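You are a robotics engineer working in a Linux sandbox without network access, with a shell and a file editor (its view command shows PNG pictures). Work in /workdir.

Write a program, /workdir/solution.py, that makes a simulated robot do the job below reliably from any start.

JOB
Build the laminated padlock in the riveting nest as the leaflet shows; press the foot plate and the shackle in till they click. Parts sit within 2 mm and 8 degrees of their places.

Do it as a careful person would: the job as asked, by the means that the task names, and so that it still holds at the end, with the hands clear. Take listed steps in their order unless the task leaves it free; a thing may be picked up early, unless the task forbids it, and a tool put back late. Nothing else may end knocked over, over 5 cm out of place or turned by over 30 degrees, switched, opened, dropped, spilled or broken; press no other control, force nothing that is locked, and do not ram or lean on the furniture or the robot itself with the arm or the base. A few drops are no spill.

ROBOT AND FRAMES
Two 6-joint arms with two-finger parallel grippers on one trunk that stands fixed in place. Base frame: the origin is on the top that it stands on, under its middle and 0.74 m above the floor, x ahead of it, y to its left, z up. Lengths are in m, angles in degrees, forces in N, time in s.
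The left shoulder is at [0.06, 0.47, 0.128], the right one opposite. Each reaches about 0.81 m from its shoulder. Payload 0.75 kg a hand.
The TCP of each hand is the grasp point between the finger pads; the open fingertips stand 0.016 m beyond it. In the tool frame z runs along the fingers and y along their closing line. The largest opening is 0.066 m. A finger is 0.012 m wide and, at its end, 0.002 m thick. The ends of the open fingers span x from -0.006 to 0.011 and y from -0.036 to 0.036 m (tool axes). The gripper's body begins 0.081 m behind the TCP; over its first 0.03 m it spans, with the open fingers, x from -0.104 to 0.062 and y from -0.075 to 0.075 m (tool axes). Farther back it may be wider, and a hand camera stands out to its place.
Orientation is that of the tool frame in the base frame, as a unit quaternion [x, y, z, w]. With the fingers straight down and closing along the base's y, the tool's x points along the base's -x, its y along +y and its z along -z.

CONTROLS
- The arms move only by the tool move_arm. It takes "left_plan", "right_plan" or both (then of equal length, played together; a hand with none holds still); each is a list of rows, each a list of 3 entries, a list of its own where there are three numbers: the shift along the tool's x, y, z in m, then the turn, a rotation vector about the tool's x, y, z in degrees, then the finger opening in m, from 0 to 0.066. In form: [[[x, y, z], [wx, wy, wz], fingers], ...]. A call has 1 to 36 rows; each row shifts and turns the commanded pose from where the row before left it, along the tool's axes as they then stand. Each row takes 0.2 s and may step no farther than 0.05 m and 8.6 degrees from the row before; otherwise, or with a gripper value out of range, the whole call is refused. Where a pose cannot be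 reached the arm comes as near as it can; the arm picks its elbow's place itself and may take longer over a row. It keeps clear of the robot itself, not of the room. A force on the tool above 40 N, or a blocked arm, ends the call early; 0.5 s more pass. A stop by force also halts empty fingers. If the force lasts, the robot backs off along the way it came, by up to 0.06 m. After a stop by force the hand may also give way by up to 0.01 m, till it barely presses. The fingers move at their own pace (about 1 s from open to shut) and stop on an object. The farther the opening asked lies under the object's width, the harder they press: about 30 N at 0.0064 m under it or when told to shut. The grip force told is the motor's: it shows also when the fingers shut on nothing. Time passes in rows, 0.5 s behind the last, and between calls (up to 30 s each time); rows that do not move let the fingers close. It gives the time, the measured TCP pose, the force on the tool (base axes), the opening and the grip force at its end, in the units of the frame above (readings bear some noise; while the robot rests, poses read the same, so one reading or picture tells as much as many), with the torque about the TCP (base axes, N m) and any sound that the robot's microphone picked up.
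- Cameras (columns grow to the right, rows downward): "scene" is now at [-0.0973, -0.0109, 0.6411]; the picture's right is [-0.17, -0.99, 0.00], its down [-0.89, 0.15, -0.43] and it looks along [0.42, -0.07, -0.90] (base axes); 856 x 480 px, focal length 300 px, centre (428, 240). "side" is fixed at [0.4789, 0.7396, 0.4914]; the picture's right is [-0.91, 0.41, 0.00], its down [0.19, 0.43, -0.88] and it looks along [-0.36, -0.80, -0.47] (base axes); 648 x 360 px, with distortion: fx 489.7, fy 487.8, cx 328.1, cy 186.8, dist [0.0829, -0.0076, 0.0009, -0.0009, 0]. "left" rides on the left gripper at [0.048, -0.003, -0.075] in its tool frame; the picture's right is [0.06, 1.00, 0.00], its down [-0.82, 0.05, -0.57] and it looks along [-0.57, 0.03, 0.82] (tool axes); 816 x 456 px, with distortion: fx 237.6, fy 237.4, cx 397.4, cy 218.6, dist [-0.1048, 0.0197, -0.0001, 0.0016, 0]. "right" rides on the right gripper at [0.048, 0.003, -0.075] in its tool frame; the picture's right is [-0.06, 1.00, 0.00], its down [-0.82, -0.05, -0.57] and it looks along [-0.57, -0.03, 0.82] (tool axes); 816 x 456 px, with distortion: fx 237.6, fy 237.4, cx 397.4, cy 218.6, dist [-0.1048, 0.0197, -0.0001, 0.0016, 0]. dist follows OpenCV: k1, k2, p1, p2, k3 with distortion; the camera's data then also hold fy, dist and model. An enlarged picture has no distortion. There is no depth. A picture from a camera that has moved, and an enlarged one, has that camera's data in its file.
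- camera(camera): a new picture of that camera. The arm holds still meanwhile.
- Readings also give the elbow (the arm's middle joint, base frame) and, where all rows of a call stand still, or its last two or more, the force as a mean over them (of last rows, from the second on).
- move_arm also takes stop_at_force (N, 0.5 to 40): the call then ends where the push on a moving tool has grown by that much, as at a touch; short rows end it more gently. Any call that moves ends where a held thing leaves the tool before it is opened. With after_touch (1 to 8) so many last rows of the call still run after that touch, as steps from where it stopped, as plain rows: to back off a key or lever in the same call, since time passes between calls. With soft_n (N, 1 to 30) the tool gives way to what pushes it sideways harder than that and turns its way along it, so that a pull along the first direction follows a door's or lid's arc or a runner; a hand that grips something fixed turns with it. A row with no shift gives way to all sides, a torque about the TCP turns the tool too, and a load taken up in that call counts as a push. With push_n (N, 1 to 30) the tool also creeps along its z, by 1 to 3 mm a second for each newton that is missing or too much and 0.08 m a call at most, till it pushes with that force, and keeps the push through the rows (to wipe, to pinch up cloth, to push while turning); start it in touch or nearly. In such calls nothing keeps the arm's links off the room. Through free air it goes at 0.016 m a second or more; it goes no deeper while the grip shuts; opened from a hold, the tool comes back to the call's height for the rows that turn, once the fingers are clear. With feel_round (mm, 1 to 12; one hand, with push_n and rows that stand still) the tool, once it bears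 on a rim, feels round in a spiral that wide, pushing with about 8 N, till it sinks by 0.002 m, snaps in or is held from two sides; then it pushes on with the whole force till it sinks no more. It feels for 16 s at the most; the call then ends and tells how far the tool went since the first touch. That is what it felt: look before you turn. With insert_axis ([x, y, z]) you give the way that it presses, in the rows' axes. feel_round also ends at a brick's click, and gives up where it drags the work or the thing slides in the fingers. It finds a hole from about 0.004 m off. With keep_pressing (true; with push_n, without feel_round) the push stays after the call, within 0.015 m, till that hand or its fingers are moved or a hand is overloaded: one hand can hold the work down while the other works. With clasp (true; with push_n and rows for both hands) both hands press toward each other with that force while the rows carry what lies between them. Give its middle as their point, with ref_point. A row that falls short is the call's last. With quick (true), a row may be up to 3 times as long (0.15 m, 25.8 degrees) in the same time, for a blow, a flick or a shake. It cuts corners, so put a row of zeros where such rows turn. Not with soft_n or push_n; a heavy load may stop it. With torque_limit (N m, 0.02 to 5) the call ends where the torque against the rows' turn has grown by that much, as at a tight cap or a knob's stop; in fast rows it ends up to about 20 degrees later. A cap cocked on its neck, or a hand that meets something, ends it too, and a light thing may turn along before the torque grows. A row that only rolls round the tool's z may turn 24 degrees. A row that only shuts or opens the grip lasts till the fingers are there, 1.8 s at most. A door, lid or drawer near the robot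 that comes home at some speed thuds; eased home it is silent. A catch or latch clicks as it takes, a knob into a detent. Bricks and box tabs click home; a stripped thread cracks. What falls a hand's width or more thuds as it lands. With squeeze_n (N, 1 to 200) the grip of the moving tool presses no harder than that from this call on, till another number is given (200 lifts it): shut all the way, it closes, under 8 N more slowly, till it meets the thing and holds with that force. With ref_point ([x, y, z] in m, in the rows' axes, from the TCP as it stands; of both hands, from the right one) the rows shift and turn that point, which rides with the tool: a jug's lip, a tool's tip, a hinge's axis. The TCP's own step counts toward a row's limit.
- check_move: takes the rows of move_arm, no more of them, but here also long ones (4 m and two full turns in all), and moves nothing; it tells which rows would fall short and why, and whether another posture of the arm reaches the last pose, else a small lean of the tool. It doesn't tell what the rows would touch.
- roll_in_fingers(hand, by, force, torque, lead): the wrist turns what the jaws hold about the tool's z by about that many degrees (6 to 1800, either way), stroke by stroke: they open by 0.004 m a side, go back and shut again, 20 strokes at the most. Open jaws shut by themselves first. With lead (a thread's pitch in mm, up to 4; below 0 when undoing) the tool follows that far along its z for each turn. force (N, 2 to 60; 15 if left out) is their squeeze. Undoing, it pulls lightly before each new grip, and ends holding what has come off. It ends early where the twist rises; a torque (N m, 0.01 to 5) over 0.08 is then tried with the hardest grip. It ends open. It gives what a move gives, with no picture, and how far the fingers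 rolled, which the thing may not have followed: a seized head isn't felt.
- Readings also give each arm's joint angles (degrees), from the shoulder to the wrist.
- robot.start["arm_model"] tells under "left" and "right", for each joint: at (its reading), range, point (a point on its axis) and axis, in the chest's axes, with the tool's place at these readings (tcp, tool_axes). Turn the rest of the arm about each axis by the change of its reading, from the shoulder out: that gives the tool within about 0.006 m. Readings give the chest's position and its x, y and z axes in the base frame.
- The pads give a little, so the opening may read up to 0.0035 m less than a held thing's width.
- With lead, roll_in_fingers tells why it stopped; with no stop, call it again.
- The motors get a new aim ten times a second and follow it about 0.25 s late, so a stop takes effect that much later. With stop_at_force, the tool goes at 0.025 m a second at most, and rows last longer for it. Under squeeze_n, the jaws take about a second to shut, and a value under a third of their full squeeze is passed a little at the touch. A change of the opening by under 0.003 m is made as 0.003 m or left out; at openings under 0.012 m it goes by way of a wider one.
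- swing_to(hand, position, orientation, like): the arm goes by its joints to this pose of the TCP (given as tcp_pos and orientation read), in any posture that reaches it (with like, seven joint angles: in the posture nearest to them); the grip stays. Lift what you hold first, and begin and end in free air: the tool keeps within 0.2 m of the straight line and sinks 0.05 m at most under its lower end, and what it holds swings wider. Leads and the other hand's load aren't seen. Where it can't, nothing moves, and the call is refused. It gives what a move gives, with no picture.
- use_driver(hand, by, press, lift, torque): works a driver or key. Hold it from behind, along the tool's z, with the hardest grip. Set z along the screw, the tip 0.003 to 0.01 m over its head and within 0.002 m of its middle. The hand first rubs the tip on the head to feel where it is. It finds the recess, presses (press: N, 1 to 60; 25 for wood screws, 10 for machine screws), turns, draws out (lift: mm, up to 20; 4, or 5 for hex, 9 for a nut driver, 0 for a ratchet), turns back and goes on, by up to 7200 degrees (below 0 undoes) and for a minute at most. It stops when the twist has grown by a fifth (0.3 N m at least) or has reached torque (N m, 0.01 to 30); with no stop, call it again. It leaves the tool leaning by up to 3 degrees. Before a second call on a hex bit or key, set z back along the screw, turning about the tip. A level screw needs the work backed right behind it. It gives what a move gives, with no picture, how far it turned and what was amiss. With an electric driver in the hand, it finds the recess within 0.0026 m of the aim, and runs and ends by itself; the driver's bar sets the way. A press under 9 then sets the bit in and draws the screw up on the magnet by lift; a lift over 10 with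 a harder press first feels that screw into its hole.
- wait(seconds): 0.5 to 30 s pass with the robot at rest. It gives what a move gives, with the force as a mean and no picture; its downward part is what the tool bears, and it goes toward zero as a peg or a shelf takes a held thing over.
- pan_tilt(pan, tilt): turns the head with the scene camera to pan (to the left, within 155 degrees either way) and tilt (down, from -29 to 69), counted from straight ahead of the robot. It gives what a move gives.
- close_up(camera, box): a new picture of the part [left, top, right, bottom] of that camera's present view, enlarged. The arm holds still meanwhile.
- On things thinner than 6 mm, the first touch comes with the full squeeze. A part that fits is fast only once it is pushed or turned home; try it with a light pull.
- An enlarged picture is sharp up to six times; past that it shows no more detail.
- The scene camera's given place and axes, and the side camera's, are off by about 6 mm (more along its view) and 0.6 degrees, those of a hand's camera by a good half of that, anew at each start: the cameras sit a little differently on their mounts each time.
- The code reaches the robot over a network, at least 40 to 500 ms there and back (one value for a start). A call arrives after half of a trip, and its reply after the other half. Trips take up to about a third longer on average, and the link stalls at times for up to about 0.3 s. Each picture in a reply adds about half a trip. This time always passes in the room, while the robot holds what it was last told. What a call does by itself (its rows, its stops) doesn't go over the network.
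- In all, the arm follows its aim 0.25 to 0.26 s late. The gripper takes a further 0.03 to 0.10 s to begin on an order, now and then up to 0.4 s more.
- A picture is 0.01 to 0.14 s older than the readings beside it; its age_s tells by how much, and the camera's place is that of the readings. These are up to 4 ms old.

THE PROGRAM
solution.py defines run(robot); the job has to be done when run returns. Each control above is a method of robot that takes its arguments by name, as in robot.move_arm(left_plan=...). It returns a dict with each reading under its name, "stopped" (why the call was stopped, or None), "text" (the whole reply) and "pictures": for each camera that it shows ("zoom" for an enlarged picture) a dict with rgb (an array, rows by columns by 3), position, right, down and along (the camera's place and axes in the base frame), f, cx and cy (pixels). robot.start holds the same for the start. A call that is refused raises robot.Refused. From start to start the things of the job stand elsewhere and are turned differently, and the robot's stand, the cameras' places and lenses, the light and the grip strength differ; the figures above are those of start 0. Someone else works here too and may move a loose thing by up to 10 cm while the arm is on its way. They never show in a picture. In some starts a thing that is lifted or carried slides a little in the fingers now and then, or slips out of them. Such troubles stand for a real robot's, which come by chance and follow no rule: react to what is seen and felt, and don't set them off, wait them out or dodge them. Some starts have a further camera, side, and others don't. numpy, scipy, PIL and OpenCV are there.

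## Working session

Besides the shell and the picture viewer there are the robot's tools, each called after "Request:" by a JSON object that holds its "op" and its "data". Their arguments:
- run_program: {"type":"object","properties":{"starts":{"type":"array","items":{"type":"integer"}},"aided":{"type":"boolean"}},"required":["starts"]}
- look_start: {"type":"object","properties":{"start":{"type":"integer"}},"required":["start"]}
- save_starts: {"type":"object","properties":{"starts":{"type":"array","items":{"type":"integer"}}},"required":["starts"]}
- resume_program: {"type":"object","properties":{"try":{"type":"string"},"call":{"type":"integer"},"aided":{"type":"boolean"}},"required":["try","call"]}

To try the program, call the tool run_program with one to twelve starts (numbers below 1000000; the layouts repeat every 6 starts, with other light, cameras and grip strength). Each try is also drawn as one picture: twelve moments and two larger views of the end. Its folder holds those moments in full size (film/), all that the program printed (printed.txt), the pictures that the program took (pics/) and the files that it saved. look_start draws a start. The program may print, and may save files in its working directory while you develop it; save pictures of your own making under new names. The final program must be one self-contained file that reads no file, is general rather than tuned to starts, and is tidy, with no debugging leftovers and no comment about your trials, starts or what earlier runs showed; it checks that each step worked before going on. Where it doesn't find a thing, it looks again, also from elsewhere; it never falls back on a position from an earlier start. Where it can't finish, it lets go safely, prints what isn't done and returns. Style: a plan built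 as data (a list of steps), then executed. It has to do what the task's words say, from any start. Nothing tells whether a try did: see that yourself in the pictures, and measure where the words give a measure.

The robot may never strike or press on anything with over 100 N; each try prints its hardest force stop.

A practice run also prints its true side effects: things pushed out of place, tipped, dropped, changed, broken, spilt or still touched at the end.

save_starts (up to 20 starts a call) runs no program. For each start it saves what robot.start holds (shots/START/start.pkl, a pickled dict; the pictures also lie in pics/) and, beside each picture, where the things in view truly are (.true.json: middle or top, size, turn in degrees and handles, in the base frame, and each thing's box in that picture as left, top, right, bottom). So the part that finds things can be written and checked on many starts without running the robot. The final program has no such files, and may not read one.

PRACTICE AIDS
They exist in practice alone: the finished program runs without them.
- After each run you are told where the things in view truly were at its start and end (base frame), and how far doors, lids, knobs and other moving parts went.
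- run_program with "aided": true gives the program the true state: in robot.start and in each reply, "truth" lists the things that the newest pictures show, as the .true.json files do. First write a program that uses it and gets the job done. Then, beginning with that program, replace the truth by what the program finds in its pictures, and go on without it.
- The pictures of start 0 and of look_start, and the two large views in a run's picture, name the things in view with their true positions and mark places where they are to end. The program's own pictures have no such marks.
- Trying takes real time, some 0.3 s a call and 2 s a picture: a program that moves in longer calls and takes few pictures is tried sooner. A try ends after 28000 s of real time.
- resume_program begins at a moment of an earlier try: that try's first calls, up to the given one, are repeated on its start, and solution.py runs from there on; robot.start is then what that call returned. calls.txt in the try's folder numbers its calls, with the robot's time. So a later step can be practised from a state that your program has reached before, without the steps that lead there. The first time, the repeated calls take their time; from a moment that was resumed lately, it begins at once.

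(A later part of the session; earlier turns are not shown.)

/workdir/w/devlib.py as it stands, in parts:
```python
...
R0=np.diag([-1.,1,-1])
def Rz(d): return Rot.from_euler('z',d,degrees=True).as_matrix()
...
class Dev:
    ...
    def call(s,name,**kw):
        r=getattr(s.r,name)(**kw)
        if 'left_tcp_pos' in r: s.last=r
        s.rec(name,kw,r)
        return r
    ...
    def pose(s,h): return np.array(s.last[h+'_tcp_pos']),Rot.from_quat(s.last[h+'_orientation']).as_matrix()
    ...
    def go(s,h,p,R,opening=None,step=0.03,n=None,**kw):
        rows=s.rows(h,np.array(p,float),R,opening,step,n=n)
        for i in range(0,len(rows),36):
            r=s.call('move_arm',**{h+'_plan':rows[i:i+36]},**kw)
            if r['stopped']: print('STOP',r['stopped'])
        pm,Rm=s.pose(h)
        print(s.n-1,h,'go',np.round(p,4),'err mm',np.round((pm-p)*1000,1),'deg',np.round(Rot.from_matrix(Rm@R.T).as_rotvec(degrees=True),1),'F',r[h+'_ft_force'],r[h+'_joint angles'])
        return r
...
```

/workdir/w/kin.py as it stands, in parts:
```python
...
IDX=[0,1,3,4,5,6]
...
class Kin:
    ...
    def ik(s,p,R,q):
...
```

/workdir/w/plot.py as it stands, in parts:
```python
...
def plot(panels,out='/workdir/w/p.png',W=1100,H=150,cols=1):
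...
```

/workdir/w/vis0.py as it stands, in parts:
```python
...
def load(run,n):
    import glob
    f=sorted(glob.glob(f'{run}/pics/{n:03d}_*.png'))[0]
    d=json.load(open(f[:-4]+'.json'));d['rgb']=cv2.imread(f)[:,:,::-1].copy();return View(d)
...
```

```bash
cd /workdir && cat w/vis0.py && cat w/mont.py && cat w/plot.py && cat w/a8.py
```

```text
import numpy as np,cv2,json
from kin import rod
from scipy.spatial.transform import Rotation as Rot
def T(R=np.eye(3),p=(0,0,0)):
    M=np.eye(4);M[:3,:3]=R;M[:3,3]=p;return M
def inv(M): return T(M[:3,:3].T,-M[:3,:3].T@M[:3,3])
def rz(d): return rod(np.array([0,0,np.radians(d)]))
def app(M,P): return P@M[:3,:3].T+M[:3,3]
class View:
    def __init__(s,pic):
        s.rgb=pic['rgb'];s.f=pic['f'];s.c=np.array([pic['cx'],pic['cy']],float)
        s.pose=T(Rot.from_matrix(np.c_[pic['right'],pic['down'],pic['along']]).as_matrix(),np.array(pic['position'])*1000)
        s.img=cv2.GaussianBlur(np.sqrt(s.rgb.astype(np.float32)+4),(0,0),0.8)
    def px(s,P): return P[...,:2]/P[...,2:]*s.f+s.c
def load(run,n):
    import glob
    f=sorted(glob.glob(f'{run}/pics/{n:03d}_*.png'))[0]
    d=json.load(open(f[:-4]+'.json'));d['rgb']=cv2.imread(f)[:,:,::-1].copy();return View(d)
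def rrect(a,b,r,n=8):
    P=[]
    for k,(sx,sy) in enumerate([(1,1),(-1,1),(-1,-1),(1,-1)]):
        t=np.linspace(0,np.pi/2,n)+k*np.pi/2
        P.append(np.c_[sx*(a-r)+r*np.cos(t),sy*(b-r)+r*np.sin(t)])
    return np.vstack(P)
def circle(x,y,r,n=24):
    t=np.arange(n)*2*np.pi/n;return np.c_[x+r*np.cos(t),y+r*np.sin(t)]
def loop(P,z,step=1.0):
    Q=np.vstack([P,P[:1]]);d=np.linalg.norm(np.diff(Q,axis=0),axis=1);s=np.r_[0,np.cumsum(d)]
    n=max(8,int(round(s[-1]/step)));t=(np.arange(n)+.5)*s[-1]/n;i=np.searchsorted(s,t)-1
    tan=(Q[i+1]-Q[i])/d[i,None];p=Q[i]+tan*(t-s[i])[:,None]
    return np.c_[p,np.full(n,z),tan,np.zeros(n)]
def profiles(v,uv,n,L):
    k=np.arange(-L-1,L+2,dtype=np.float32);t=np.c_[-n[:,1],n[:,0]];acc=0
    for o in(-2,0,2):
        g=(uv+o*t)[:,None]+n[:,None]*k[None,:,None]
        acc=acc+cv2.remap(v.img,g.astype(np.float32),None,cv2.INTER_LINEAR,borderMode=cv2.BORDER_REPLICATE)
    return np.linalg.norm(acc[:,2:]-acc[:,:-2],axis=2)/6
def match(v,M,E,L):
    P=app(M,E[:,:3]);uv=v.px(P);t=v.px(P+0.01*E[:,3:6]@M[:3,:3].T)-uv;t/=np.linalg.norm(t,axis=1)[:,None];n=np.c_[t[:,1],-t[:,0]]
    g=profiles(v,uv,n,L);k=np.arange(-L,L+1)
    pk=np.zeros_like(g);pk[:,1:-1]=g[:,1:-1]*((g[:,1:-1]>=g[:,2:])&(g[:,1:-1]>g[:,:-2]))
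    i=np.clip(np.argmax(np.sqrt(pk)*np.exp(-.5*(k/(L*.6))**2),axis=1),1,2*L-1);r=np.arange(len(i))
    a,b,c=g[r,i-1],g[r,i],g[r,i+1];d=k[i]+np.clip(.5*(a-c)/np.minimum(a-2*b+c,-1e-6),-.5,.5)
    H,W=v.img.shape[:2];ok=(uv[:,0]>3)&(uv[:,0]<W-3)&(uv[:,1]>3)&(uv[:,1]<H-3)
    return uv,n,d,ok*b**2/(b**2+0.08**2)
def step(M,x): return M@T(rod(x[3:]),x[:3])
def fit(v,M,E,Ls=(30,20,12,8,5,4,3,3)):
    for L in Ls:
        uv,n,d,w=match(v,M,E,L);q=uv+n*d[:,None]
        for it in range(4):
            uv=v.px(app(M,E[:,:3]));r=((q-uv)*n).sum(1)
            J=np.array([((v.px(app(step(M,np.eye(6)[k]*1e-4),E[:,:3]))-uv)*n).sum(1)/1e-4 for k in range(6)]).T
            ww=w/(1+(r/(L/4))**2)**2
            M=step(M,np.linalg.solve(J.T@(J*ww[:,None])+np.diag([1,1,1,3000,3000,3000])*L*L/400,J.T@(ww*r)))
    return M,np.mean(w*(np.abs(r)<1.2)),np.sqrt((ww*r*r).sum()/ww.sum())
def draw(v,M,E,im=None,col=(0,0,255)):
    im=v.rgb[:,:,::-1].copy() if im is None else im
    for u in v.px(app(M,E[:,:3])): cv2.circle(im,(int(round(u[0]*16)),int(round(u[1]*16))),14,col,-1,cv2.LINE_AA,4)
    return im
def ortho(v,M,z,a,b,s,grid=5):
    X,Y=np.meshgrid(np.arange(-a*s,a*s+1)/s,-np.arange(-b*s,b*s+1)/s)
    uv=v.px(app(M,np.dstack([X,Y,X*0+z])))
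    im=cv2.remap(v.rgb[:,:,::-1].copy(),uv.astype(np.float32),None,cv2.INTER_CUBIC)
    if grid:
        for x in range(-a//grid*grid,a+1,grid):
            for y in range(-b//grid*grid,b+1,grid): cv2.circle(im,(int((x+a)*s),int((b-y)*s)),1,(0,255,255) if x and y else (0,0,255),-1)
    return im
def pnp(v,obj,img):
    K=np.array([[v.f,0,v.c[0]],[0,v.f,v.c[1]],[0,0,1]])
    ok,r,t=cv2.solvePnP(np.array(obj,float),np.array(img,float),K,None,flags=cv2.SOLVEPNP_SQPNP)
    return T(rod(r[:,0]),t[:,0])
import sys,cv2,numpy as np,glob
def mont(files,out,cols=2,scale=1.0):
    ims=[]
    for f in files:
        im=cv2.imread(f) if isinstance(f,str) else f
        if scale!=1: im=cv2.resize(im,None,fx=scale,fy=scale,interpolation=cv2.INTER_AREA)
        if isinstance(f,str): cv2.putText(im,f.split('/')[-1][:-4],(4,16),0,0.55,(0,255,255),1)
        ims.append(im)
    H=max(i.shape[0] for i in ims);W=max(i.shape[1] for i in ims)
    rows=(len(ims)+cols-1)//cols
    o=np.zeros((H*rows,W*cols,3),np.uint8)
    for k,im in enumerate(ims): o[k//cols*H:k//cols*H+im.shape[0],k%cols*W:k%cols*W+im.shape[1]]=im
    cv2.imwrite(out,o)
if __name__=='__main__':
    d=sys.argv[1]; cols=int(sys.argv[2]); sc=float(sys.argv[3])
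    mont([sorted(glob.glob(f'{d}/pics/{int(n):03d}_*.png'))[0] for n in sys.argv[4:]],'/workdir/w/m.png',cols,sc)
import cv2,numpy as np
COL=[(200,0,0),(0,0,220),(0,150,0),(150,0,150),(0,140,200),(100,100,100),(150,150,0)]
def plot(panels,out='/workdir/w/p.png',W=1100,H=150,cols=1):
    ims=[]
    for title,series in panels:
        im=np.full((H,W,3),255,np.uint8)
        S=[(np.arange(len(s)),np.array(s,float)) if not isinstance(s,tuple) else (np.array(s[0],float),np.array(s[1],float)) for s in series]
        x0=min(np.nanmin(s[0]) for s in S);x1=max(np.nanmax(s[0]) for s in S);y0=min(np.nanmin(s[1]) for s in S);y1=max(np.nanmax(s[1]) for s in S)
        x1+=1e-9;y1+=1e-9
        fx=lambda x:int(50+(x-x0)/(x1-x0)*(W-60));fy=lambda y:int(H-14-(y-y0)/(y1-y0)*(H-24))
        st=10**np.floor(np.log10((y1-y0)/2.5));st*=1 if (y1-y0)/st<7 else 2 if (y1-y0)/st<14 else 5
        for y in np.arange(np.ceil(y0/st)*st,y1,st):
            cv2.line(im,(50,fy(y)),(W,fy(y)),(225,225,225));cv2.putText(im,'%.4g'%round(y,8),(2,fy(y)+4),0,0.35,(0,0,0))
        for x in np.linspace(x0,x1,6): cv2.putText(im,'%.3g'%x,(min(fx(x),W-30),H-2),0,0.35,(0,0,0))
        for k,(x,y) in enumerate(S):
            P=[(fx(a),fy(b)) for a,b in zip(x,y) if np.isfinite(b)]
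            if not isinstance(series[k],tuple):
                for a,b in zip(P,P[1:]): cv2.line(im,a,b,COL[k%7],1,cv2.LINE_AA)
            for a in P: cv2.circle(im,a,2,COL[k%7],-1)
        cv2.putText(im,title,(55,12),0,0.45,(0,0,0));ims.append(im)
    while len(ims)%cols: ims.append(np.full((H,W,3),255,np.uint8))
    cv2.imwrite(out,np.vstack([np.hstack(ims[i:i+cols]) for i in range(0,len(ims),cols)]))
import sys,pickle;sys.path.insert(0,'w')
from vis0 import *
from mont import mont
from scipy.optimize import least_squares
np.set_printoptions(precision=3,suppress=True,linewidth=200)
R='runs/010_start0'
st=pickle.load(open('shots/0/start.pkl','rb'))
def nominal(h):
    c=st['pictures'][h];C=T(Rot.from_matrix(np.c_[c['right'],c['down'],c['along']]).as_matrix(),c['position']*1000)
    return inv(T(Rot.from_quat(st[h+'_orientation']).as_matrix(),np.array(st[h+'_tcp_pos'])*1000))@C
def seg(a,b,n):
    a,b=np.array(a),np.array(b);t=np.linspace(0.1,0.9,n)[:,None];return np.c_[a+t*(b-a),np.tile((b-a)/np.linalg.norm(b-a),(n,1))]
def model(g,w):
    wd,e,sx,sy,t,ox,oy,dz=g;E=[]
    for s in(1,-1):
        y=w/2+e
        A=np.array([wd/2,s*y,dz]);B=np.array([-wd/2,s*y,-dz])
        E+=[seg(A,B,12),seg(B,B+30*np.array([-sx,s*sy,-1]),25),seg(A+[0,s*t,0],A+[0,s*t,0]+25*np.array([ox,s*oy,-1]),25),seg(A,A+[0,s*t,0],2)]
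    return np.vstack(E)
out=[]
for h,ns,pts in(('left',(6,9,11,13),[(219,140),(226,185),(554,160),(544,203)]),('right',(20,22,24,27),[(1037-816,614-453),(1050-816,660-453),(1396-816,597-453),(1389-816,644-453)])):
    X=nominal(h);print(h,X[:3,3],X[:3,:3].T.ravel())
    V=[load(R,n) for n in ns];ws=[65.9,44.9,25,12.1]
    v=V[0]
    def f0(x): return (v.px(app(inv(X),x[:3]+np.array([[x[3]/2,-33,0],[-x[3]/2,-33,0],[x[3]/2,33,0],[-x[3]/2,33,0]])))-pts).ravel()
    x=least_squares(f0,[0,0,16,12]).x;print(x)
    p=np.r_[x[:3],0,0,0,x[3],0,0.28,0.06,1.5,0.28,0.45,0]
    for L in(25,20,12,8,5,3,3):
        M=lambda p:inv(X)@T(rod(p[3:6]),p[:3])
        ms=[match(v,M(p),model(p[6:],w),L) for v,w in zip(V,ws)]
        def f(p): return np.concatenate([((v.px(app(M(p),model(p[6:],w)[:,:3]))-uv)*n).sum(1)*k-d*k for v,w,(uv,n,d,k) in zip(V,ws,ms)]+[p[3:6]*100])
        r=least_squares(f,p,loss='cauchy',f_scale=L/4);p=r.x
    print(p[:3],np.degrees(p[3:6]),p[6:],np.median(np.abs(r.fun)))
    out+=[draw(V[i],M(p),model(p[6:],ws[i])) for i in(0,3)]
mont(out,'w/m.png',2)
```

View /workdir/start0/pics/000_scene.png

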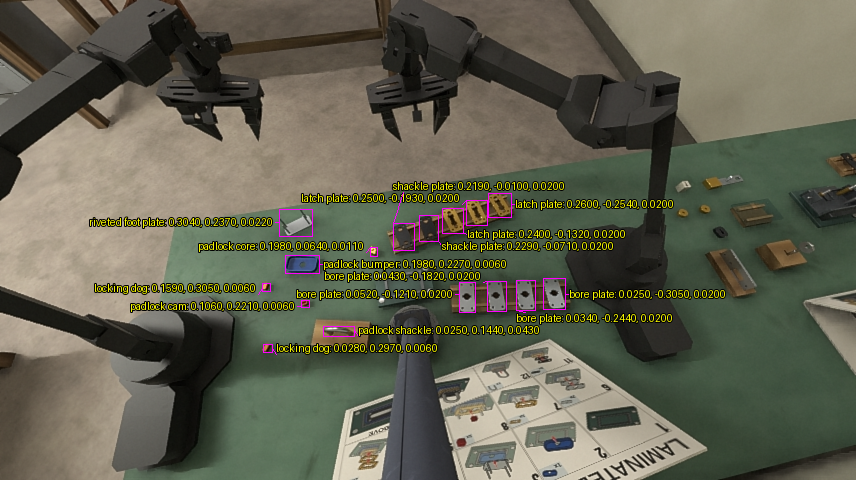

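```bash
cd /workdir && python3 w/mont.py runs/003_start0 3 0.6 7 15 24 32 40 49 58 67 75 84 86 26 && ls runs/003_start0/pics | head -100 | tr '\n' ' ' && cat w/e6.py && cat w/e3.py | head -60
```

```text
000_left.json 000_left.png 000_right.json 000_right.png 000_scene.json 000_scene.png 000_side.json 000_side.png 006_left.json 006_left.png 007_zoom.json 007_zoom.png 009_zoom.json 009_zoom.png 014_left.json 014_left.png 015_zoom.json 015_zoom.png 018_zoom.json 018_zoom.png 023_left.json 023_left.png 024_zoom.json 024_zoom.png 026_zoom.json 026_zoom.png 031_left.json 031_left.png 032_zoom.json 032_zoom.png 034_zoom.json 034_zoom.png 039_left.json 039_left.png 040_zoom.json 040_zoom.png 043_zoom.json 043_zoom.png 048_left.json 048_left.png 049_zoom.json 049_zoom.png 051_zoom.json 051_zoom.png 057_right.json 057_right.png 058_zoom.json 058_zoom.png 061_zoom.json 061_zoom.png 066_right.json 066_right.png 067_zoom.json 067_zoom.png 069_zoom.json 069_zoom.png 074_right.json 074_right.png 075_zoom.json 075_zoom.png 078_zoom.json 078_zoom.png 083_right.json 083_right.png 084_zoom.json 084_zoom.png 086_zoom.json 086_zoom.png 087_scene.json 087_scene.png def run(robot):
    D=Dev(robot)
    try:
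        D.go('right',[0.25,-0.35,0.25],R0)
        D.go('left',[0.25,0.3,0.2],Rz(-90)@R0)
        for h,P,R in(('left',[0.2,0.14,0.08],Rz(-90)@R0),('right',[0.14,-0.16,0.08],Rz(90)@R0)):
            D.go(h,P,R)
            for w in(0.066,0.045,0.025,0.012,0.0):
                D.open[h]=w
                r=D.call('move_arm',**{h+'_plan':[[[0,0,0],[0,0,0],w]]*4})
                print(w,r[h+'_opening'],r[h+'_grip_force'])
                D.call('close_up',camera=h,box=[230,110,570,300])
        D.go('left',[0.2,0.14,0.12],Rz(-90)@R0,0.02)
        D.go('left',[0.22,0.02,0.15],Rz(0)@R0,0.02)
        D.go('right',[0.22,-0.2,0.13],Rz(90)@R0@Ry(-40),0.066)
        D.go('right',[0.22,-0.1,0.13],Rz(90)@R0@Ry(-40),0.066)
        D.zoom('right',[0.22,0.02,0.17],0.05)
        D.go('left',[0.22,0.03,0.15],Rz(-90)@R0,0.02)
        D.zoom('right',[0.22,0.03,0.17],0.05)
        D.call('camera',camera='right')
    finally: D.save()
def run(robot):
    D=Dev(robot)
    h='right'
    K=Kin(robot.start,h)
    out={}
    try:
        X=np.array([0.108,0.012,0.07])
        D.go('left',[0.3,0.35,0.25],R0)
        D.go(h,[X[0]+0.02,X[1],0.16],Rz(90)@R0)
        D.call('swing_to',hand=h,position=X.tolist(),orientation=Rot.from_matrix(Rz(90)@R0).as_quat().tolist())
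        def meas():
            p,R=D.pose(h); return K.ik(p,R,np.radians(D.last[h+'_joint angles'])[IDX])
        q0=K.ik(X,Rz(90)@R0,meas()); cur=[K.fk(q0)]
        def send(q,kick,tag):
            rows=[]
            p1,Rq=K.fk(q)
            for k in kick:
                p0,Ra=cur[0];Rb=Rq@Rz(k);cur[0]=p1,Rb
                rows.append([(Ra.T@(p1-p0)).tolist(),Rot.from_matrix(Ra.T@Rb).as_rotvec(degrees=True).tolist(),0.066])
            D.call('move_arm',right_plan=rows)
            out.setdefault(tag,[]).append((np.degrees(q-q0),np.degrees(meas()-q0),D.pose(h)[0]*1000,D.last['clock']))
        for kick in([1,0],[3,0]):
          for j,st in((0,0.04),(2,0.09),(3,0.07),(4,0.06)):
            q=q0.copy();q[1]-=np.radians(0.7)
            for sg,n in((1,14),(-1,22),(1,8)):
                for i in range(n):
                    q[j]+=np.radians(sg*st);send(q,kick,kick[0])
    finally:
        pickle.dump(out,open('out.pkl','wb'))
```

View /workdir/w/m.png

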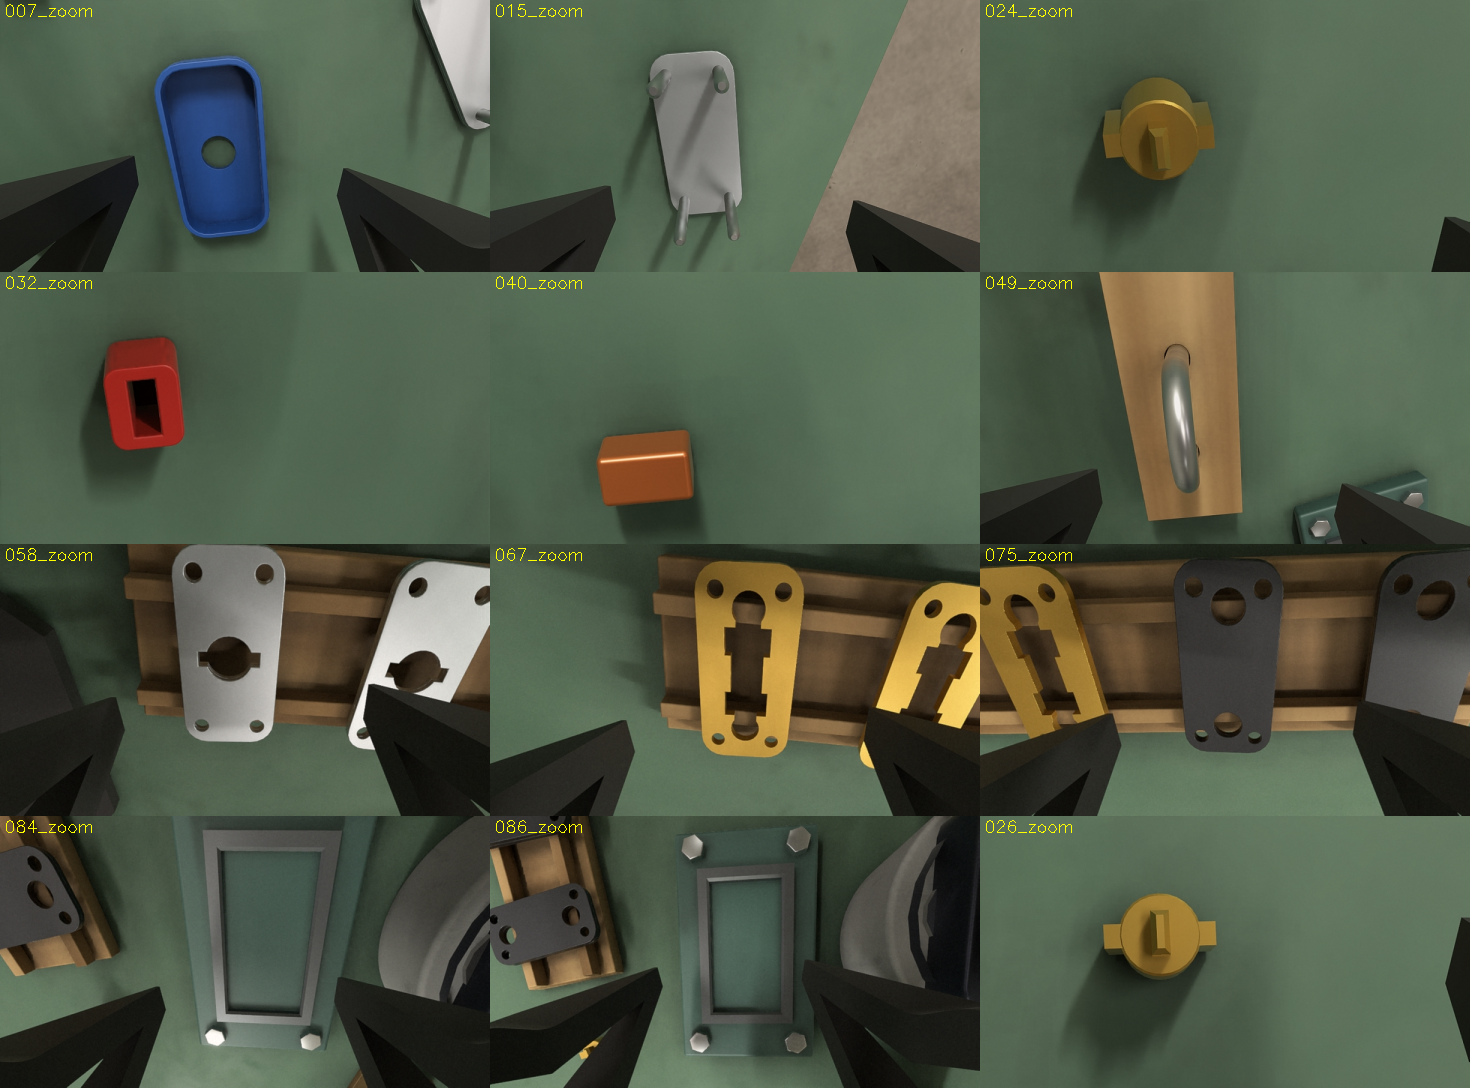

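```bash
cd /workdir && cat > w/e7.py <<'EOF'
def run(robot):
    D=Dev(robot)
    h='right'
    K=Kin(robot.start,h)
    out={}
    try:
        X=np.array([0.108,0.012,0.09])
        D.go('left',[0.3,0.35,0.25],R0)
        D.go(h,[X[0]+0.02,X[1],0.16],Rz(90)@R0)
        D.call('swing_to',hand=h,position=X.tolist(),orientation=Rot.from_matrix(Rz(90)@R0).as_quat().tolist())
        def meas():
            p,R=D.pose(h); return K.ik(p,R,np.radians(D.last[h+'_joint angles'])[IDX])
        R=Rz(90)@R0
        q0=K.ik(X,R,meas()); cur=[X.copy()]
        def send(d,tag,n=1,**kw):
            d=np.array(d)/1000;cur[0]=cur[0]+d
            D.call('move_arm',right_plan=[[(R.T@d/n).tolist(),[0,0,0],0.066]]*n,**kw)
            out.setdefault(tag,[]).append((np.degrees(K.ik(cur[0],R,q0)-q0),np.degrees(meas()-q0),(D.pose(h)[0]-X)*1000,(cur[0]-X)*1000,D.last['clock']))
        for tag,d,n in(('x.15',[.15,0,0],30),('z.2',[0,0,.2],30),('y.3',[0,.3,0],30)):
            for sg,m in((1,n),(-1,2*n),(1,n)):
                for i in range(m): send(np.array(d)*sg,tag)
        for i in range(16):
            for sg in(1,-1): send([0,0,sg*12],'z12',3)
        for i in range(16):
            for sg in(1,-1): send([sg*5,0,0],'x5',3)
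    finally:
        pickle.dump(out,open('out.pkl','wb'))
EOF
cat w/kin.py w/devlib.py w/e7.py > solution.py
```

```text
(no output)
```

Request:
{"op": "run_program", "data": {"starts": [0]}}

```text
start 0: the program ran to its end; ended at 450 s after 427 calls; force stops 0; side effects: none; picture: runs/012_start0/film.png
truly, at the start (base frame, m): padlock bumper middle [0.198, 0.227, 0.006], turned 78.0 degrees; bore plate middle [0.025, -0.305, 0.02], turned 175.0 degrees; bore plate middle [0.034, -0.244, 0.02], turned 170.0 degrees; bore plate middle [0.043, -0.182, 0.02], turned 173.0 degrees; bore plate middle [0.052, -0.121, 0.02], turned 169.0 degrees; latch plate middle [0.26, -0.254, 0.02], turned -167.0 degrees; latch plate middle [0.25, -0.193, 0.02], turned -172.0 degrees; latch plate middle [0.24, -0.132, 0.02], turned -169.0 degrees; shackle plate middle [0.229, -0.071, 0.02], turned -173.0 degrees; shackle plate middle [0.219, -0.01, 0.02], turned -167.0 degrees; padlock core middle [0.198, 0.064, 0.011], turned 108.0 degrees; padlock cam middle [0.106, 0.221, 0.006], turned 103.0 degrees; locking dog middle [0.159, 0.305, 0.006], turned 73.0 degrees; locking dog middle [0.028, 0.297, 0.006], turned 61.0 degrees; riveted foot plate middle [0.304, 0.237, 0.022], turned 111.0 degrees; padlock shackle middle [0.025, 0.144, 0.043], turned 77.0 degrees
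truly, at the end (base frame, m): padlock bumper middle [0.198, 0.227, 0.006], turned 78.0 degrees; bore plate middle [0.025, -0.305, 0.02], turned 175.0 degrees; bore plate middle [0.034, -0.244, 0.02], turned 170.0 degrees; bore plate middle [0.043, -0.182, 0.02], turned 173.0 degrees; bore plate middle [0.052, -0.121, 0.02], turned 169.0 degrees; latch plate middle [0.26, -0.254, 0.02], turned -167.0 degrees; latch plate middle [0.25, -0.193, 0.02], turned -172.0 degrees; latch plate middle [0.24, -0.132, 0.02], turned -169.0 degrees; shackle plate middle [0.229, -0.071, 0.02], turned -173.0 degrees; shackle plate middle [0.219, -0.01, 0.02], turned -167.0 degrees; padlock core middle [0.198, 0.064, 0.011], turned 108.0 degrees; padlock cam middle [0.106, 0.221, 0.006], turned 103.0 degrees; locking dog middle [0.159, 0.305, 0.006], turned 73.0 degrees; locking dog middle [0.028, 0.297, 0.006], turned 61.0 degrees; riveted foot plate middle [0.304, 0.237, 0.022], turned 111.0 degrees; padlock shackle middle [0.025, 0.144, 0.043], turned 77.0 degrees
1 left go [0.3  0.35 0.25] err mm [ 2.8 -1.1  0.8] deg [-0.1 -0.2  0. ] F [7.0, -3.8, 2.7] [26.4, -16.7, 0.0, 103.2, 0.1, 93.3, 26.4]
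2 right go [0.128 0.012 0.16 ] err mm [ 0.1 -4.1 -2.5] deg [-0.1 -0.7 -0.2] F [-1.1, -12.7, -3.4] [82.2, 25.6, 0.0, 67.4, -0.7, 87.1, -7.6]
```

```bash
cd /workdir && cat > w/a9.py <<'EOF'
import sys,pickle;sys.path.insert(0,'w')
from plot import *
o=pickle.load(open(sys.argv[1]+'/out.pkl','rb'))
P=[]
for tag,L in o.items():
    c=np.array([l[0] for l in L]);q=np.array([l[1] for l in L]);p=np.array([l[2] for l in L]);pc=np.array([l[3] for l in L])
    if tag in('z12','x5'): c,q,p,pc=c[1::2],q[1::2],p[1::2],pc[1::2]
    P.append((tag+' tcp xyz',[p[:,k]-p[0,k] for k in range(3)]))
    P.append((tag+' q-q0 0..5',[q[:,k]-q[0,k] for k in range(6)]))
    P.append((tag+' q-cmd',[q[:,k]-c[:,k] for k in range(6)]))
plot(P,W=560,H=210,cols=3)
EOF
python3 w/a9.py runs/012_start0
```

```text
(no output)
```

View /workdir/w/p.png

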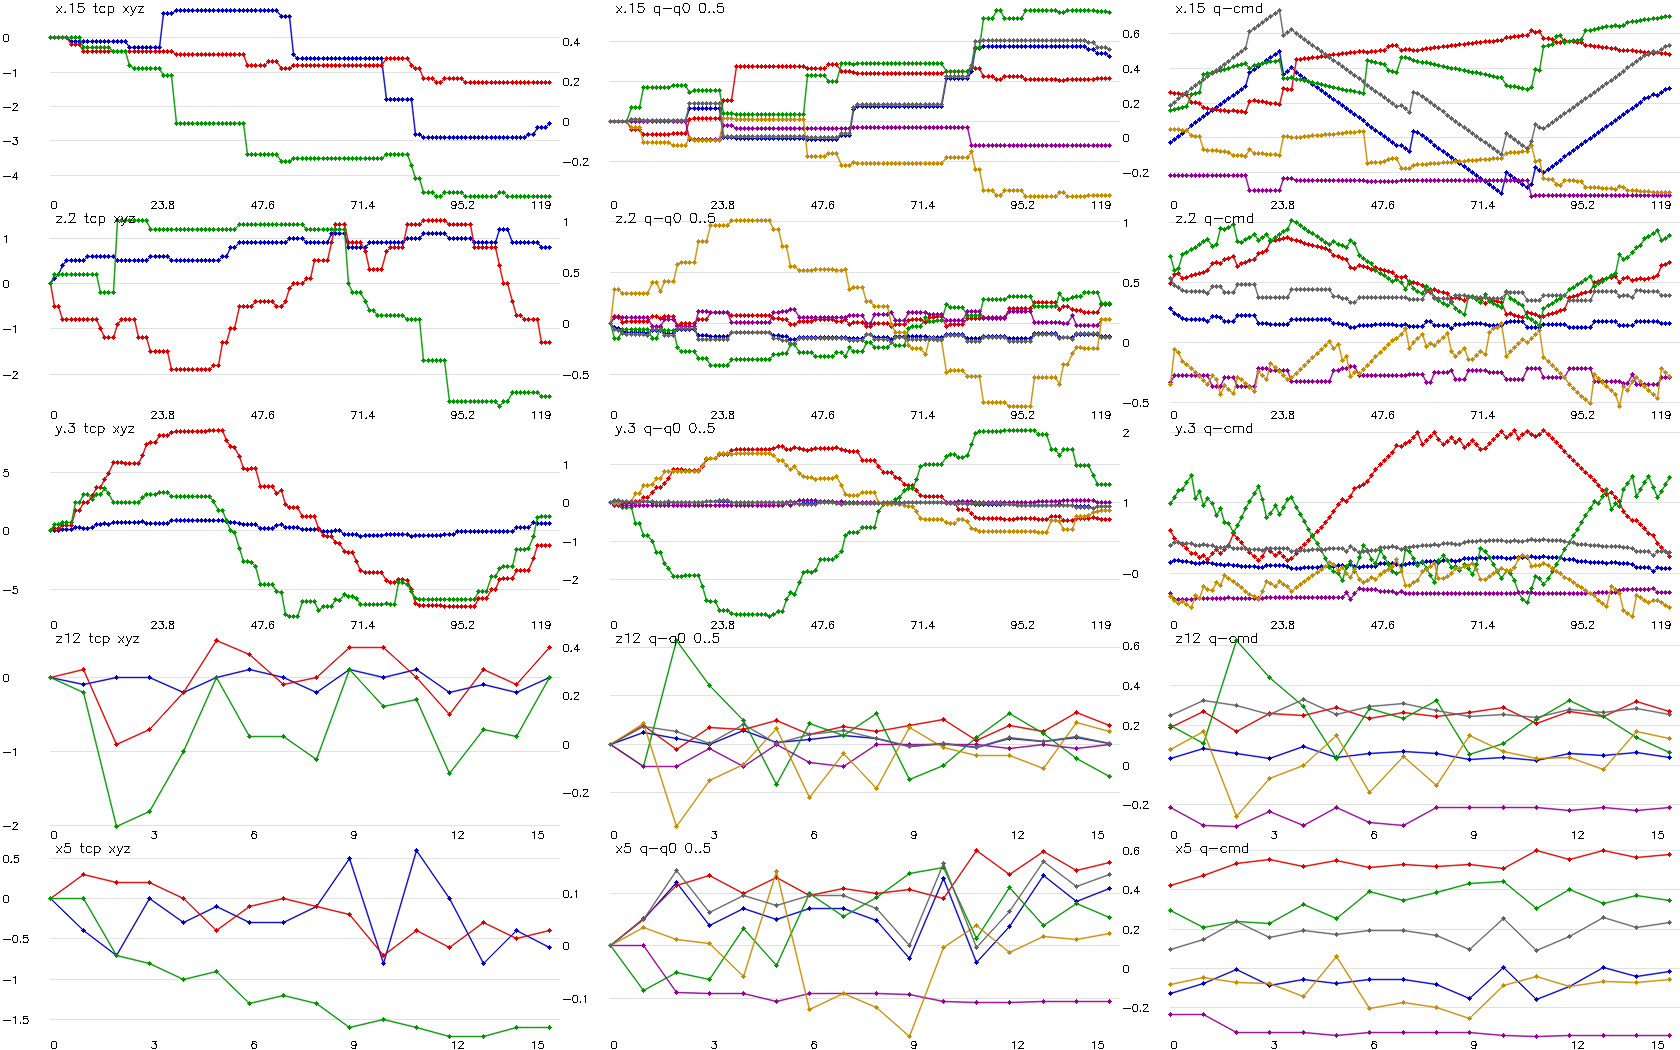

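```bash
cd /workdir && cat > w/e8.py <<'EOF'
def run(robot):
    D=Dev(robot)
    h='right'
    K=Kin(robot.start,h)
    out={}
    try:
        X=np.array([0.108,0.012,0.09])
        D.go('left',[0.3,0.35,0.25],R0)
        D.go(h,[X[0]+0.02,X[1],0.16],Rz(90)@R0)
        D.call('swing_to',hand=h,position=X.tolist(),orientation=Rot.from_matrix(Rz(90)@R0).as_quat().tolist())
        def meas():
            p,R=D.pose(h); return K.ik(p,R,np.radians(D.last[h+'_joint angles'])[IDX])
        R=Rz(90)@R0
        q0=K.ik(X,R,meas()); cur=[X.copy()]
        def send(d,tag,n=1,**kw):
            d=np.array(d)/1000;cur[0]=cur[0]+d
            D.call('move_arm',right_plan=[[(R.T@d/n).tolist(),[0,0,0],0.066]]*n,**kw)
            r=D.call('wait',seconds=3)
            out.setdefault(tag,[]).append((np.degrees(K.ik(cur[0],R,q0)-q0),np.degrees(meas()-q0),(D.pose(h)[0]-X)*1000,(cur[0]-X)*1000,r['right_ft_force'],r['right_ft_torque']))
        for tag,d,n in(('x.15',[.15,0,0],20),('z.15',[0,0,.15],20),('y.15',[0,.15,0],20)):
            for sg,m in((1,n),(-1,2*n),(1,n)):
                for i in range(m): send(np.array(d)*sg,tag)
        print(D.last['text'])
    finally:
        pickle.dump(out,open('out.pkl','wb'))
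EOF
cat w/kin.py w/devlib.py w/e8.py > solution.py
cat > w/a9.py <<'EOF'
import sys,pickle;sys.path.insert(0,'w')
from plot import *
o=pickle.load(open(sys.argv[1]+'/out.pkl','rb'))
P=[]
for tag,L in o.items():
    c,q,p,pc,F,Tq=[np.array([l[k] for l in L]) for k in range(6)]
    P.append((tag+' F xyz',[F[:,k]-F[0,k] for k in range(3)]))
    P.append((tag+' q-q0 0..5',[q[:,k]-q[0,k] for k in range(6)]))
    P.append((tag+' torque',[Tq[:,k] for k in range(3)]))
plot(P,W=560,H=300,cols=3)
EOF
```

```text
(no output)
```

Request:
{"op": "run_program", "data": {"starts": [0]}}

```text
start 0: the program ran to its end; ended at 1151 s after 483 calls; force stops 0; side effects: none; picture: runs/013_start0/film.png
truly, at the start (base frame, m): padlock bumper middle [0.198, 0.227, 0.006], turned 78.0 degrees; bore plate middle [0.025, -0.305, 0.02], turned 175.0 degrees; bore plate middle [0.034, -0.244, 0.02], turned 170.0 degrees; bore plate middle [0.043, -0.182, 0.02], turned 173.0 degrees; bore plate middle [0.052, -0.121, 0.02], turned 169.0 degrees; latch plate middle [0.26, -0.254, 0.02], turned -167.0 degrees; latch plate middle [0.25, -0.193, 0.02], turned -172.0 degrees; latch plate middle [0.24, -0.132, 0.02], turned -169.0 degrees; shackle plate middle [0.229, -0.071, 0.02], turned -173.0 degrees; shackle plate middle [0.219, -0.01, 0.02], turned -167.0 degrees; padlock core middle [0.198, 0.064, 0.011], turned 108.0 degrees; padlock cam middle [0.106, 0.221, 0.006], turned 103.0 degrees; locking dog middle [0.159, 0.305, 0.006], turned 73.0 degrees; locking dog middle [0.028, 0.297, 0.006], turned 61.0 degrees; riveted foot plate middle [0.304, 0.237, 0.022], turned 111.0 degrees; padlock shackle middle [0.025, 0.144, 0.043], turned 77.0 degrees
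truly, at the end (base frame, m): padlock bumper middle [0.198, 0.227, 0.006], turned 78.0 degrees; bore plate middle [0.025, -0.305, 0.02], turned 175.0 degrees; bore plate middle [0.034, -0.244, 0.02], turned 170.0 degrees; bore plate middle [0.043, -0.182, 0.02], turned 173.0 degrees; bore plate middle [0.052, -0.121, 0.02], turned 169.0 degrees; latch plate middle [0.26, -0.254, 0.02], turned -167.0 degrees; latch plate middle [0.25, -0.193, 0.02], turned -172.0 degrees; latch plate middle [0.24, -0.132, 0.02], turned -169.0 degrees; shackle plate middle [0.229, -0.071, 0.02], turned -173.0 degrees; shackle plate middle [0.219, -0.01, 0.02], turned -167.0 degrees; padlock core middle [0.198, 0.064, 0.011], turned 108.0 degrees; padlock cam middle [0.106, 0.221, 0.006], turned 103.0 degrees; locking dog middle [0.159, 0.305, 0.006], turned 73.0 degrees; locking dog middle [0.028, 0.297, 0.006], turned 61.0 degrees; riveted foot plate middle [0.304, 0.237, 0.022], turned 111.0 degrees; padlock shackle middle [0.025, 0.144, 0.043], turned 77.0 degrees
1 left go [0.3  0.35 0.25] err mm [ 3.2 -1.3  1.1] deg [ 0.   0.1 -0.1] F [7.1, -3.8, 2.7] [26.4, -16.4, 0.0, 102.9, 0.1, 93.6, 26.3]
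2 right go [0.128 0.012 0.16 ] err mm [ 0.  -3.5 -2.4] deg [-0.1 -0.7 -0.2] F [-1.0, -11.7, -3.0] [82.2, 25.7, 0.0, 67.2, -0.8, 87.2, -7.5]
clock: 1151.1
left_tcp_pos: [0.3012, 0.3499, 0.2503]
left_orientation: [0.001, 1.0, 0.001, -0.003]
left_ft_force: [4.7, -1.7, 1.1]
left_mean force: [4.49, -2.59, 1.41]
left_ft_torque: [-0.06, -0.09, -0.01]
left_opening: 0.0659
left_grip_force: 0.1
left_joint angles: [26.4, -16.7, 0.0, 103.3, 0.1, 93.7, 26.3]
left_elbow: [0.0341, 0.4832, 0.433]
right_tcp_pos: [0.1076, 0.0074, 0.0786]
right_orientation: [0.708, -0.706, 0.007, 0.009]
right_ft_force: [0.0, -7.9, -1.8]
right_mean force: [-0.72, -8.29, -2.62]
right_ft_torque: [0.16, -0.03, 0.02]
right_opening: 0.0659
right_grip_force: 0.1
right_joint angles: [84.3, 28.8, 0.0, 77.5, -0.1, 75.1, -5.8]
right_elbow: [0.0791, -0.2738, 0.362]
chest position: [0.0, -0.0001, 0.1281]
chest axes: [[1.0, 0.0, 0.0], [0.0, 1.0, 0.0], [0.0, 0.0, 1.0]]
head pan, tilt: [-9.8, 64.7]
```

```bash
cd /workdir && python3 w/a9.py runs/013_start0
```

```text
(no output)
```

View /workdir/w/p.png

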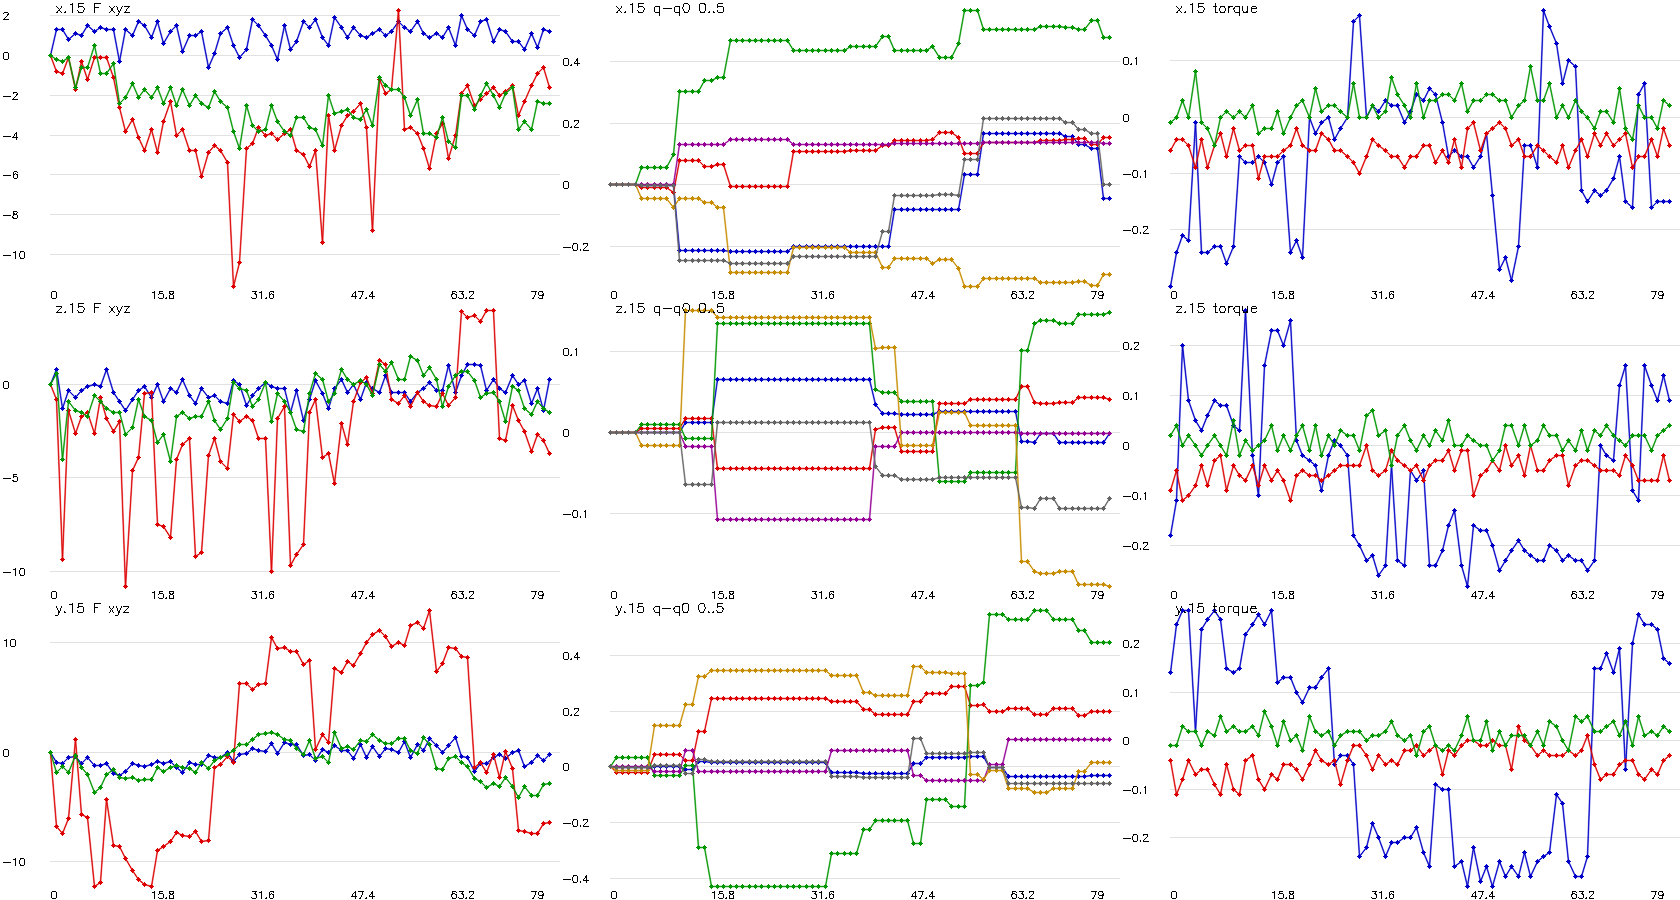

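```bash
cd /workdir && python3 - <<'EOF'
import pickle,numpy as np
np.set_printoptions(precision=2,suppress=True,linewidth=200)
o=pickle.load(open('runs/012_start0/out.pkl','rb'))
L=o['y.3']
c=np.array([l[0] for l in L]);q=np.array([l[1] for l in L]);p=np.array([l[2] for l in L])
for i in list(range(8,32))+list(range(50,92)):
    d=np.round((q[i]-q[i-1])/0.0879).astype(int)
    print(i,d[[1,2,4]],(q[i]-c[i])[[1,2,4]],(c[i]-c[i-1])[[1,2,4]]/0.0879)
EOF
```

```text
8 [ 1 -3  2] [ 0.26  0.96 -0.19] [ 0.68 -1.15  0.46]
9 [0 0 0] [ 0.2   1.06 -0.23] [ 0.69 -1.15  0.46]
10 [ 2 -2  0] [ 0.28  1.   -0.25] [ 0.69 -1.15  0.46]
11 [ 1 -3  2] [ 0.34  0.81 -0.13] [ 0.69 -1.15  0.46]
12 [0 0 0] [ 0.28  0.92 -0.17] [ 0.69 -1.15  0.47]
13 [ 1 -3  2] [ 0.34  0.73 -0.03] [ 0.69 -1.16  0.47]
14 [ 1 -1  0] [ 0.39  0.71 -0.07] [ 0.69 -1.16  0.47]
15 [ 3 -3  0] [ 0.56  0.58 -0.12] [ 0.69 -1.16  0.47]
16 [0 0 0] [ 0.5   0.68 -0.16] [ 0.69 -1.16  0.47]
17 [0 0 0] [ 0.44  0.79 -0.2 ] [ 0.69 -1.16  0.47]
18 [0 0 0] [ 0.36  0.92 -0.25] [ 0.69 -1.16  0.47]
19 [0 0 0] [ 0.3   1.02 -0.3 ] [ 0.69 -1.17  0.47]
20 [0 0 0] [ 0.24  1.13 -0.34] [ 0.69 -1.17  0.47]
21 [0 0 0] [ 0.17  1.23 -0.38] [ 0.69 -1.17  0.47]
22 [ 1 -3  2] [ 0.23  1.05 -0.26] [ 0.7  -1.17  0.48]
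23 [ 2 -4  2] [ 0.35  0.79 -0.11] [ 0.7  -1.17  0.48]
24 [0 0 0] [ 0.31  0.86 -0.14] [ 0.7  -1.17  0.48]
25 [0 0 0] [ 0.25  0.96 -0.18] [ 0.7  -1.18  0.48]
26 [ 1 -3  1] [ 0.3   0.84 -0.11] [ 0.7  -1.18  0.48]
27 [0 0 0] [ 0.24  0.94 -0.15] [ 0.7  -1.18  0.48]
28 [0 0 0] [ 0.18  1.04 -0.2 ] [ 0.7  -1.18  0.48]
29 [ 1 -1  0] [ 0.2   1.08 -0.26] [ 0.7  -1.18  0.48]
30 [0 0 0] [ 0.29  0.94 -0.2 ] [-0.7   1.18 -0.48]
31 [0 0 0] [ 0.35  0.84 -0.16] [-0.7   1.18 -0.48]
50 [0 3 0] [ 1.54  0.33 -0.02] [-0.69  1.15 -0.46]
51 [0 0 0] [1.6  0.23 0.02] [-0.68  1.15 -0.46]
52 [0 0 0] [1.66 0.13 0.06] [-0.68  1.14 -0.46]
53 [0 0 0] [1.72 0.03 0.1 ] [-0.68  1.14 -0.46]
54 [0 1 1] [ 1.81 -0.01  0.2 ] [-0.68  1.14 -0.46]
55 [-1  1 -3] [1.81 0.02 0.02] [-0.68  1.14 -0.46]
56 [ 0  5 -3] [ 1.85  0.33 -0.17] [-0.68  1.14 -0.46]
57 [0 1 0] [ 1.88  0.31 -0.18] [-0.68  1.14 -0.46]
58 [0 0 0] [ 1.94  0.21 -0.14] [-0.68  1.14 -0.45]
59 [0 0 0] [ 2.    0.11 -0.1 ] [-0.68  1.13 -0.45]
60 [-3  2  1] [1.82 0.17 0.02] [-0.68  1.13 -0.45]
61 [0 0 0] [1.88 0.07 0.06] [-0.68  1.13 -0.45]
62 [0 0 0] [ 1.94 -0.03  0.1 ] [-0.68  1.13 -0.45]
63 [0 0 0] [ 2.   -0.13  0.14] [-0.68  1.13 -0.45]
64 [-2  5 -3] [ 1.91  0.17 -0.07] [-0.68  1.13 -0.45]
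65 [-2  2  0] [ 1.83  0.25 -0.07] [-0.68  1.12 -0.45]
66 [0 0 0] [ 1.87  0.19 -0.04] [-0.67  1.12 -0.45]
67 [0 0 0] [ 1.93  0.09 -0.  ] [-0.67  1.12 -0.45]
68 [-1  1  0] [1.85 0.09 0.06] [-0.67  1.12 -0.45]
69 [0 0 0] [1.9  0.04 0.07] [-0.67  1.12 -0.44]
70 [-2  2  0] [1.79 0.13 0.09] [-0.67  1.12 -0.44]
71 [0 0 0] [1.83 0.07 0.1 ] [-0.67  1.11 -0.44]
72 [0 0 0] [ 1.89 -0.02  0.14] [-0.67  1.11 -0.44]
73 [-1  3 -1] [1.83 0.13 0.05] [-0.67  1.11 -0.44]
74 [-1  4 -2] [ 1.76  0.35 -0.1 ] [-0.67  1.11 -0.44]
75 [0 1 0] [ 1.78  0.31 -0.08] [-0.67  1.11 -0.44]
76 [0 0 0] [ 1.84  0.22 -0.04] [-0.67  1.11 -0.44]
77 [0 0 0] [ 1.89  0.12 -0.01] [-0.67  1.11 -0.44]
78 [0 0 0] [1.95 0.02 0.03] [-0.67  1.1  -0.44]
79 [0 0 0] [ 2.01 -0.07  0.07] [-0.67  1.1  -0.44]
80 [-2  2 -1] [1.93 0.04 0.03] [-0.67  1.1  -0.43]
81 [0 0 0] [ 1.98 -0.01  0.04] [-0.67  1.1  -0.43]
82 [0 0 0] [ 2.03 -0.11  0.08] [-0.66  1.1  -0.43]
83 [-2 -1  1] [ 1.91 -0.27  0.21] [-0.66  1.1  -0.43]
84 [0 0 0] [ 1.97 -0.37  0.25] [-0.66  1.1  -0.43]
85 [ 0  1 -1] [ 2.02 -0.41  0.24] [-0.66  1.09 -0.43]
86 [-1  3 -2] [ 1.97 -0.22  0.09] [-0.66  1.09 -0.43]
87 [-1  3  0] [ 1.95 -0.05  0.11] [-0.66  1.09 -0.43]
88 [0 1 0] [ 1.97 -0.07  0.11] [-0.66  1.09 -0.43]
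89 [0 0 0] [ 2.03 -0.17  0.14] [-0.66  1.09 -0.43]
90 [0 0 0] [ 1.97 -0.07  0.11] [ 0.66 -1.09  0.43]
91 [0 0 0] [1.92 0.03 0.07] [ 0.66 -1.09  0.43]
```

```bash
cd /workdir
ls runs/009_start1/pics runs/007_start0/pics | tr '\n' ' '; python3 w/mont.py runs/003_start0 2 1 84 86 49 51 15 18
```

```text
runs/007_start0/pics: 000_left.json 000_left.png 000_right.json 000_right.png 000_scene.json 000_scene.png 000_side.json 000_side.png 005_left.json 005_left.png 006_zoom.json 006_zoom.png 011_left.json 011_left.png  runs/009_start1/pics: 000_left.json 000_left.png 000_right.json 000_right.png 000_scene.json 000_scene.png 000_side.json 000_side.png 005_zoom.json 005_zoom.png 010_zoom.json 010_zoom.png 014_zoom.json 014_zoom.png 020_zoom.json 020_zoom.png 
```

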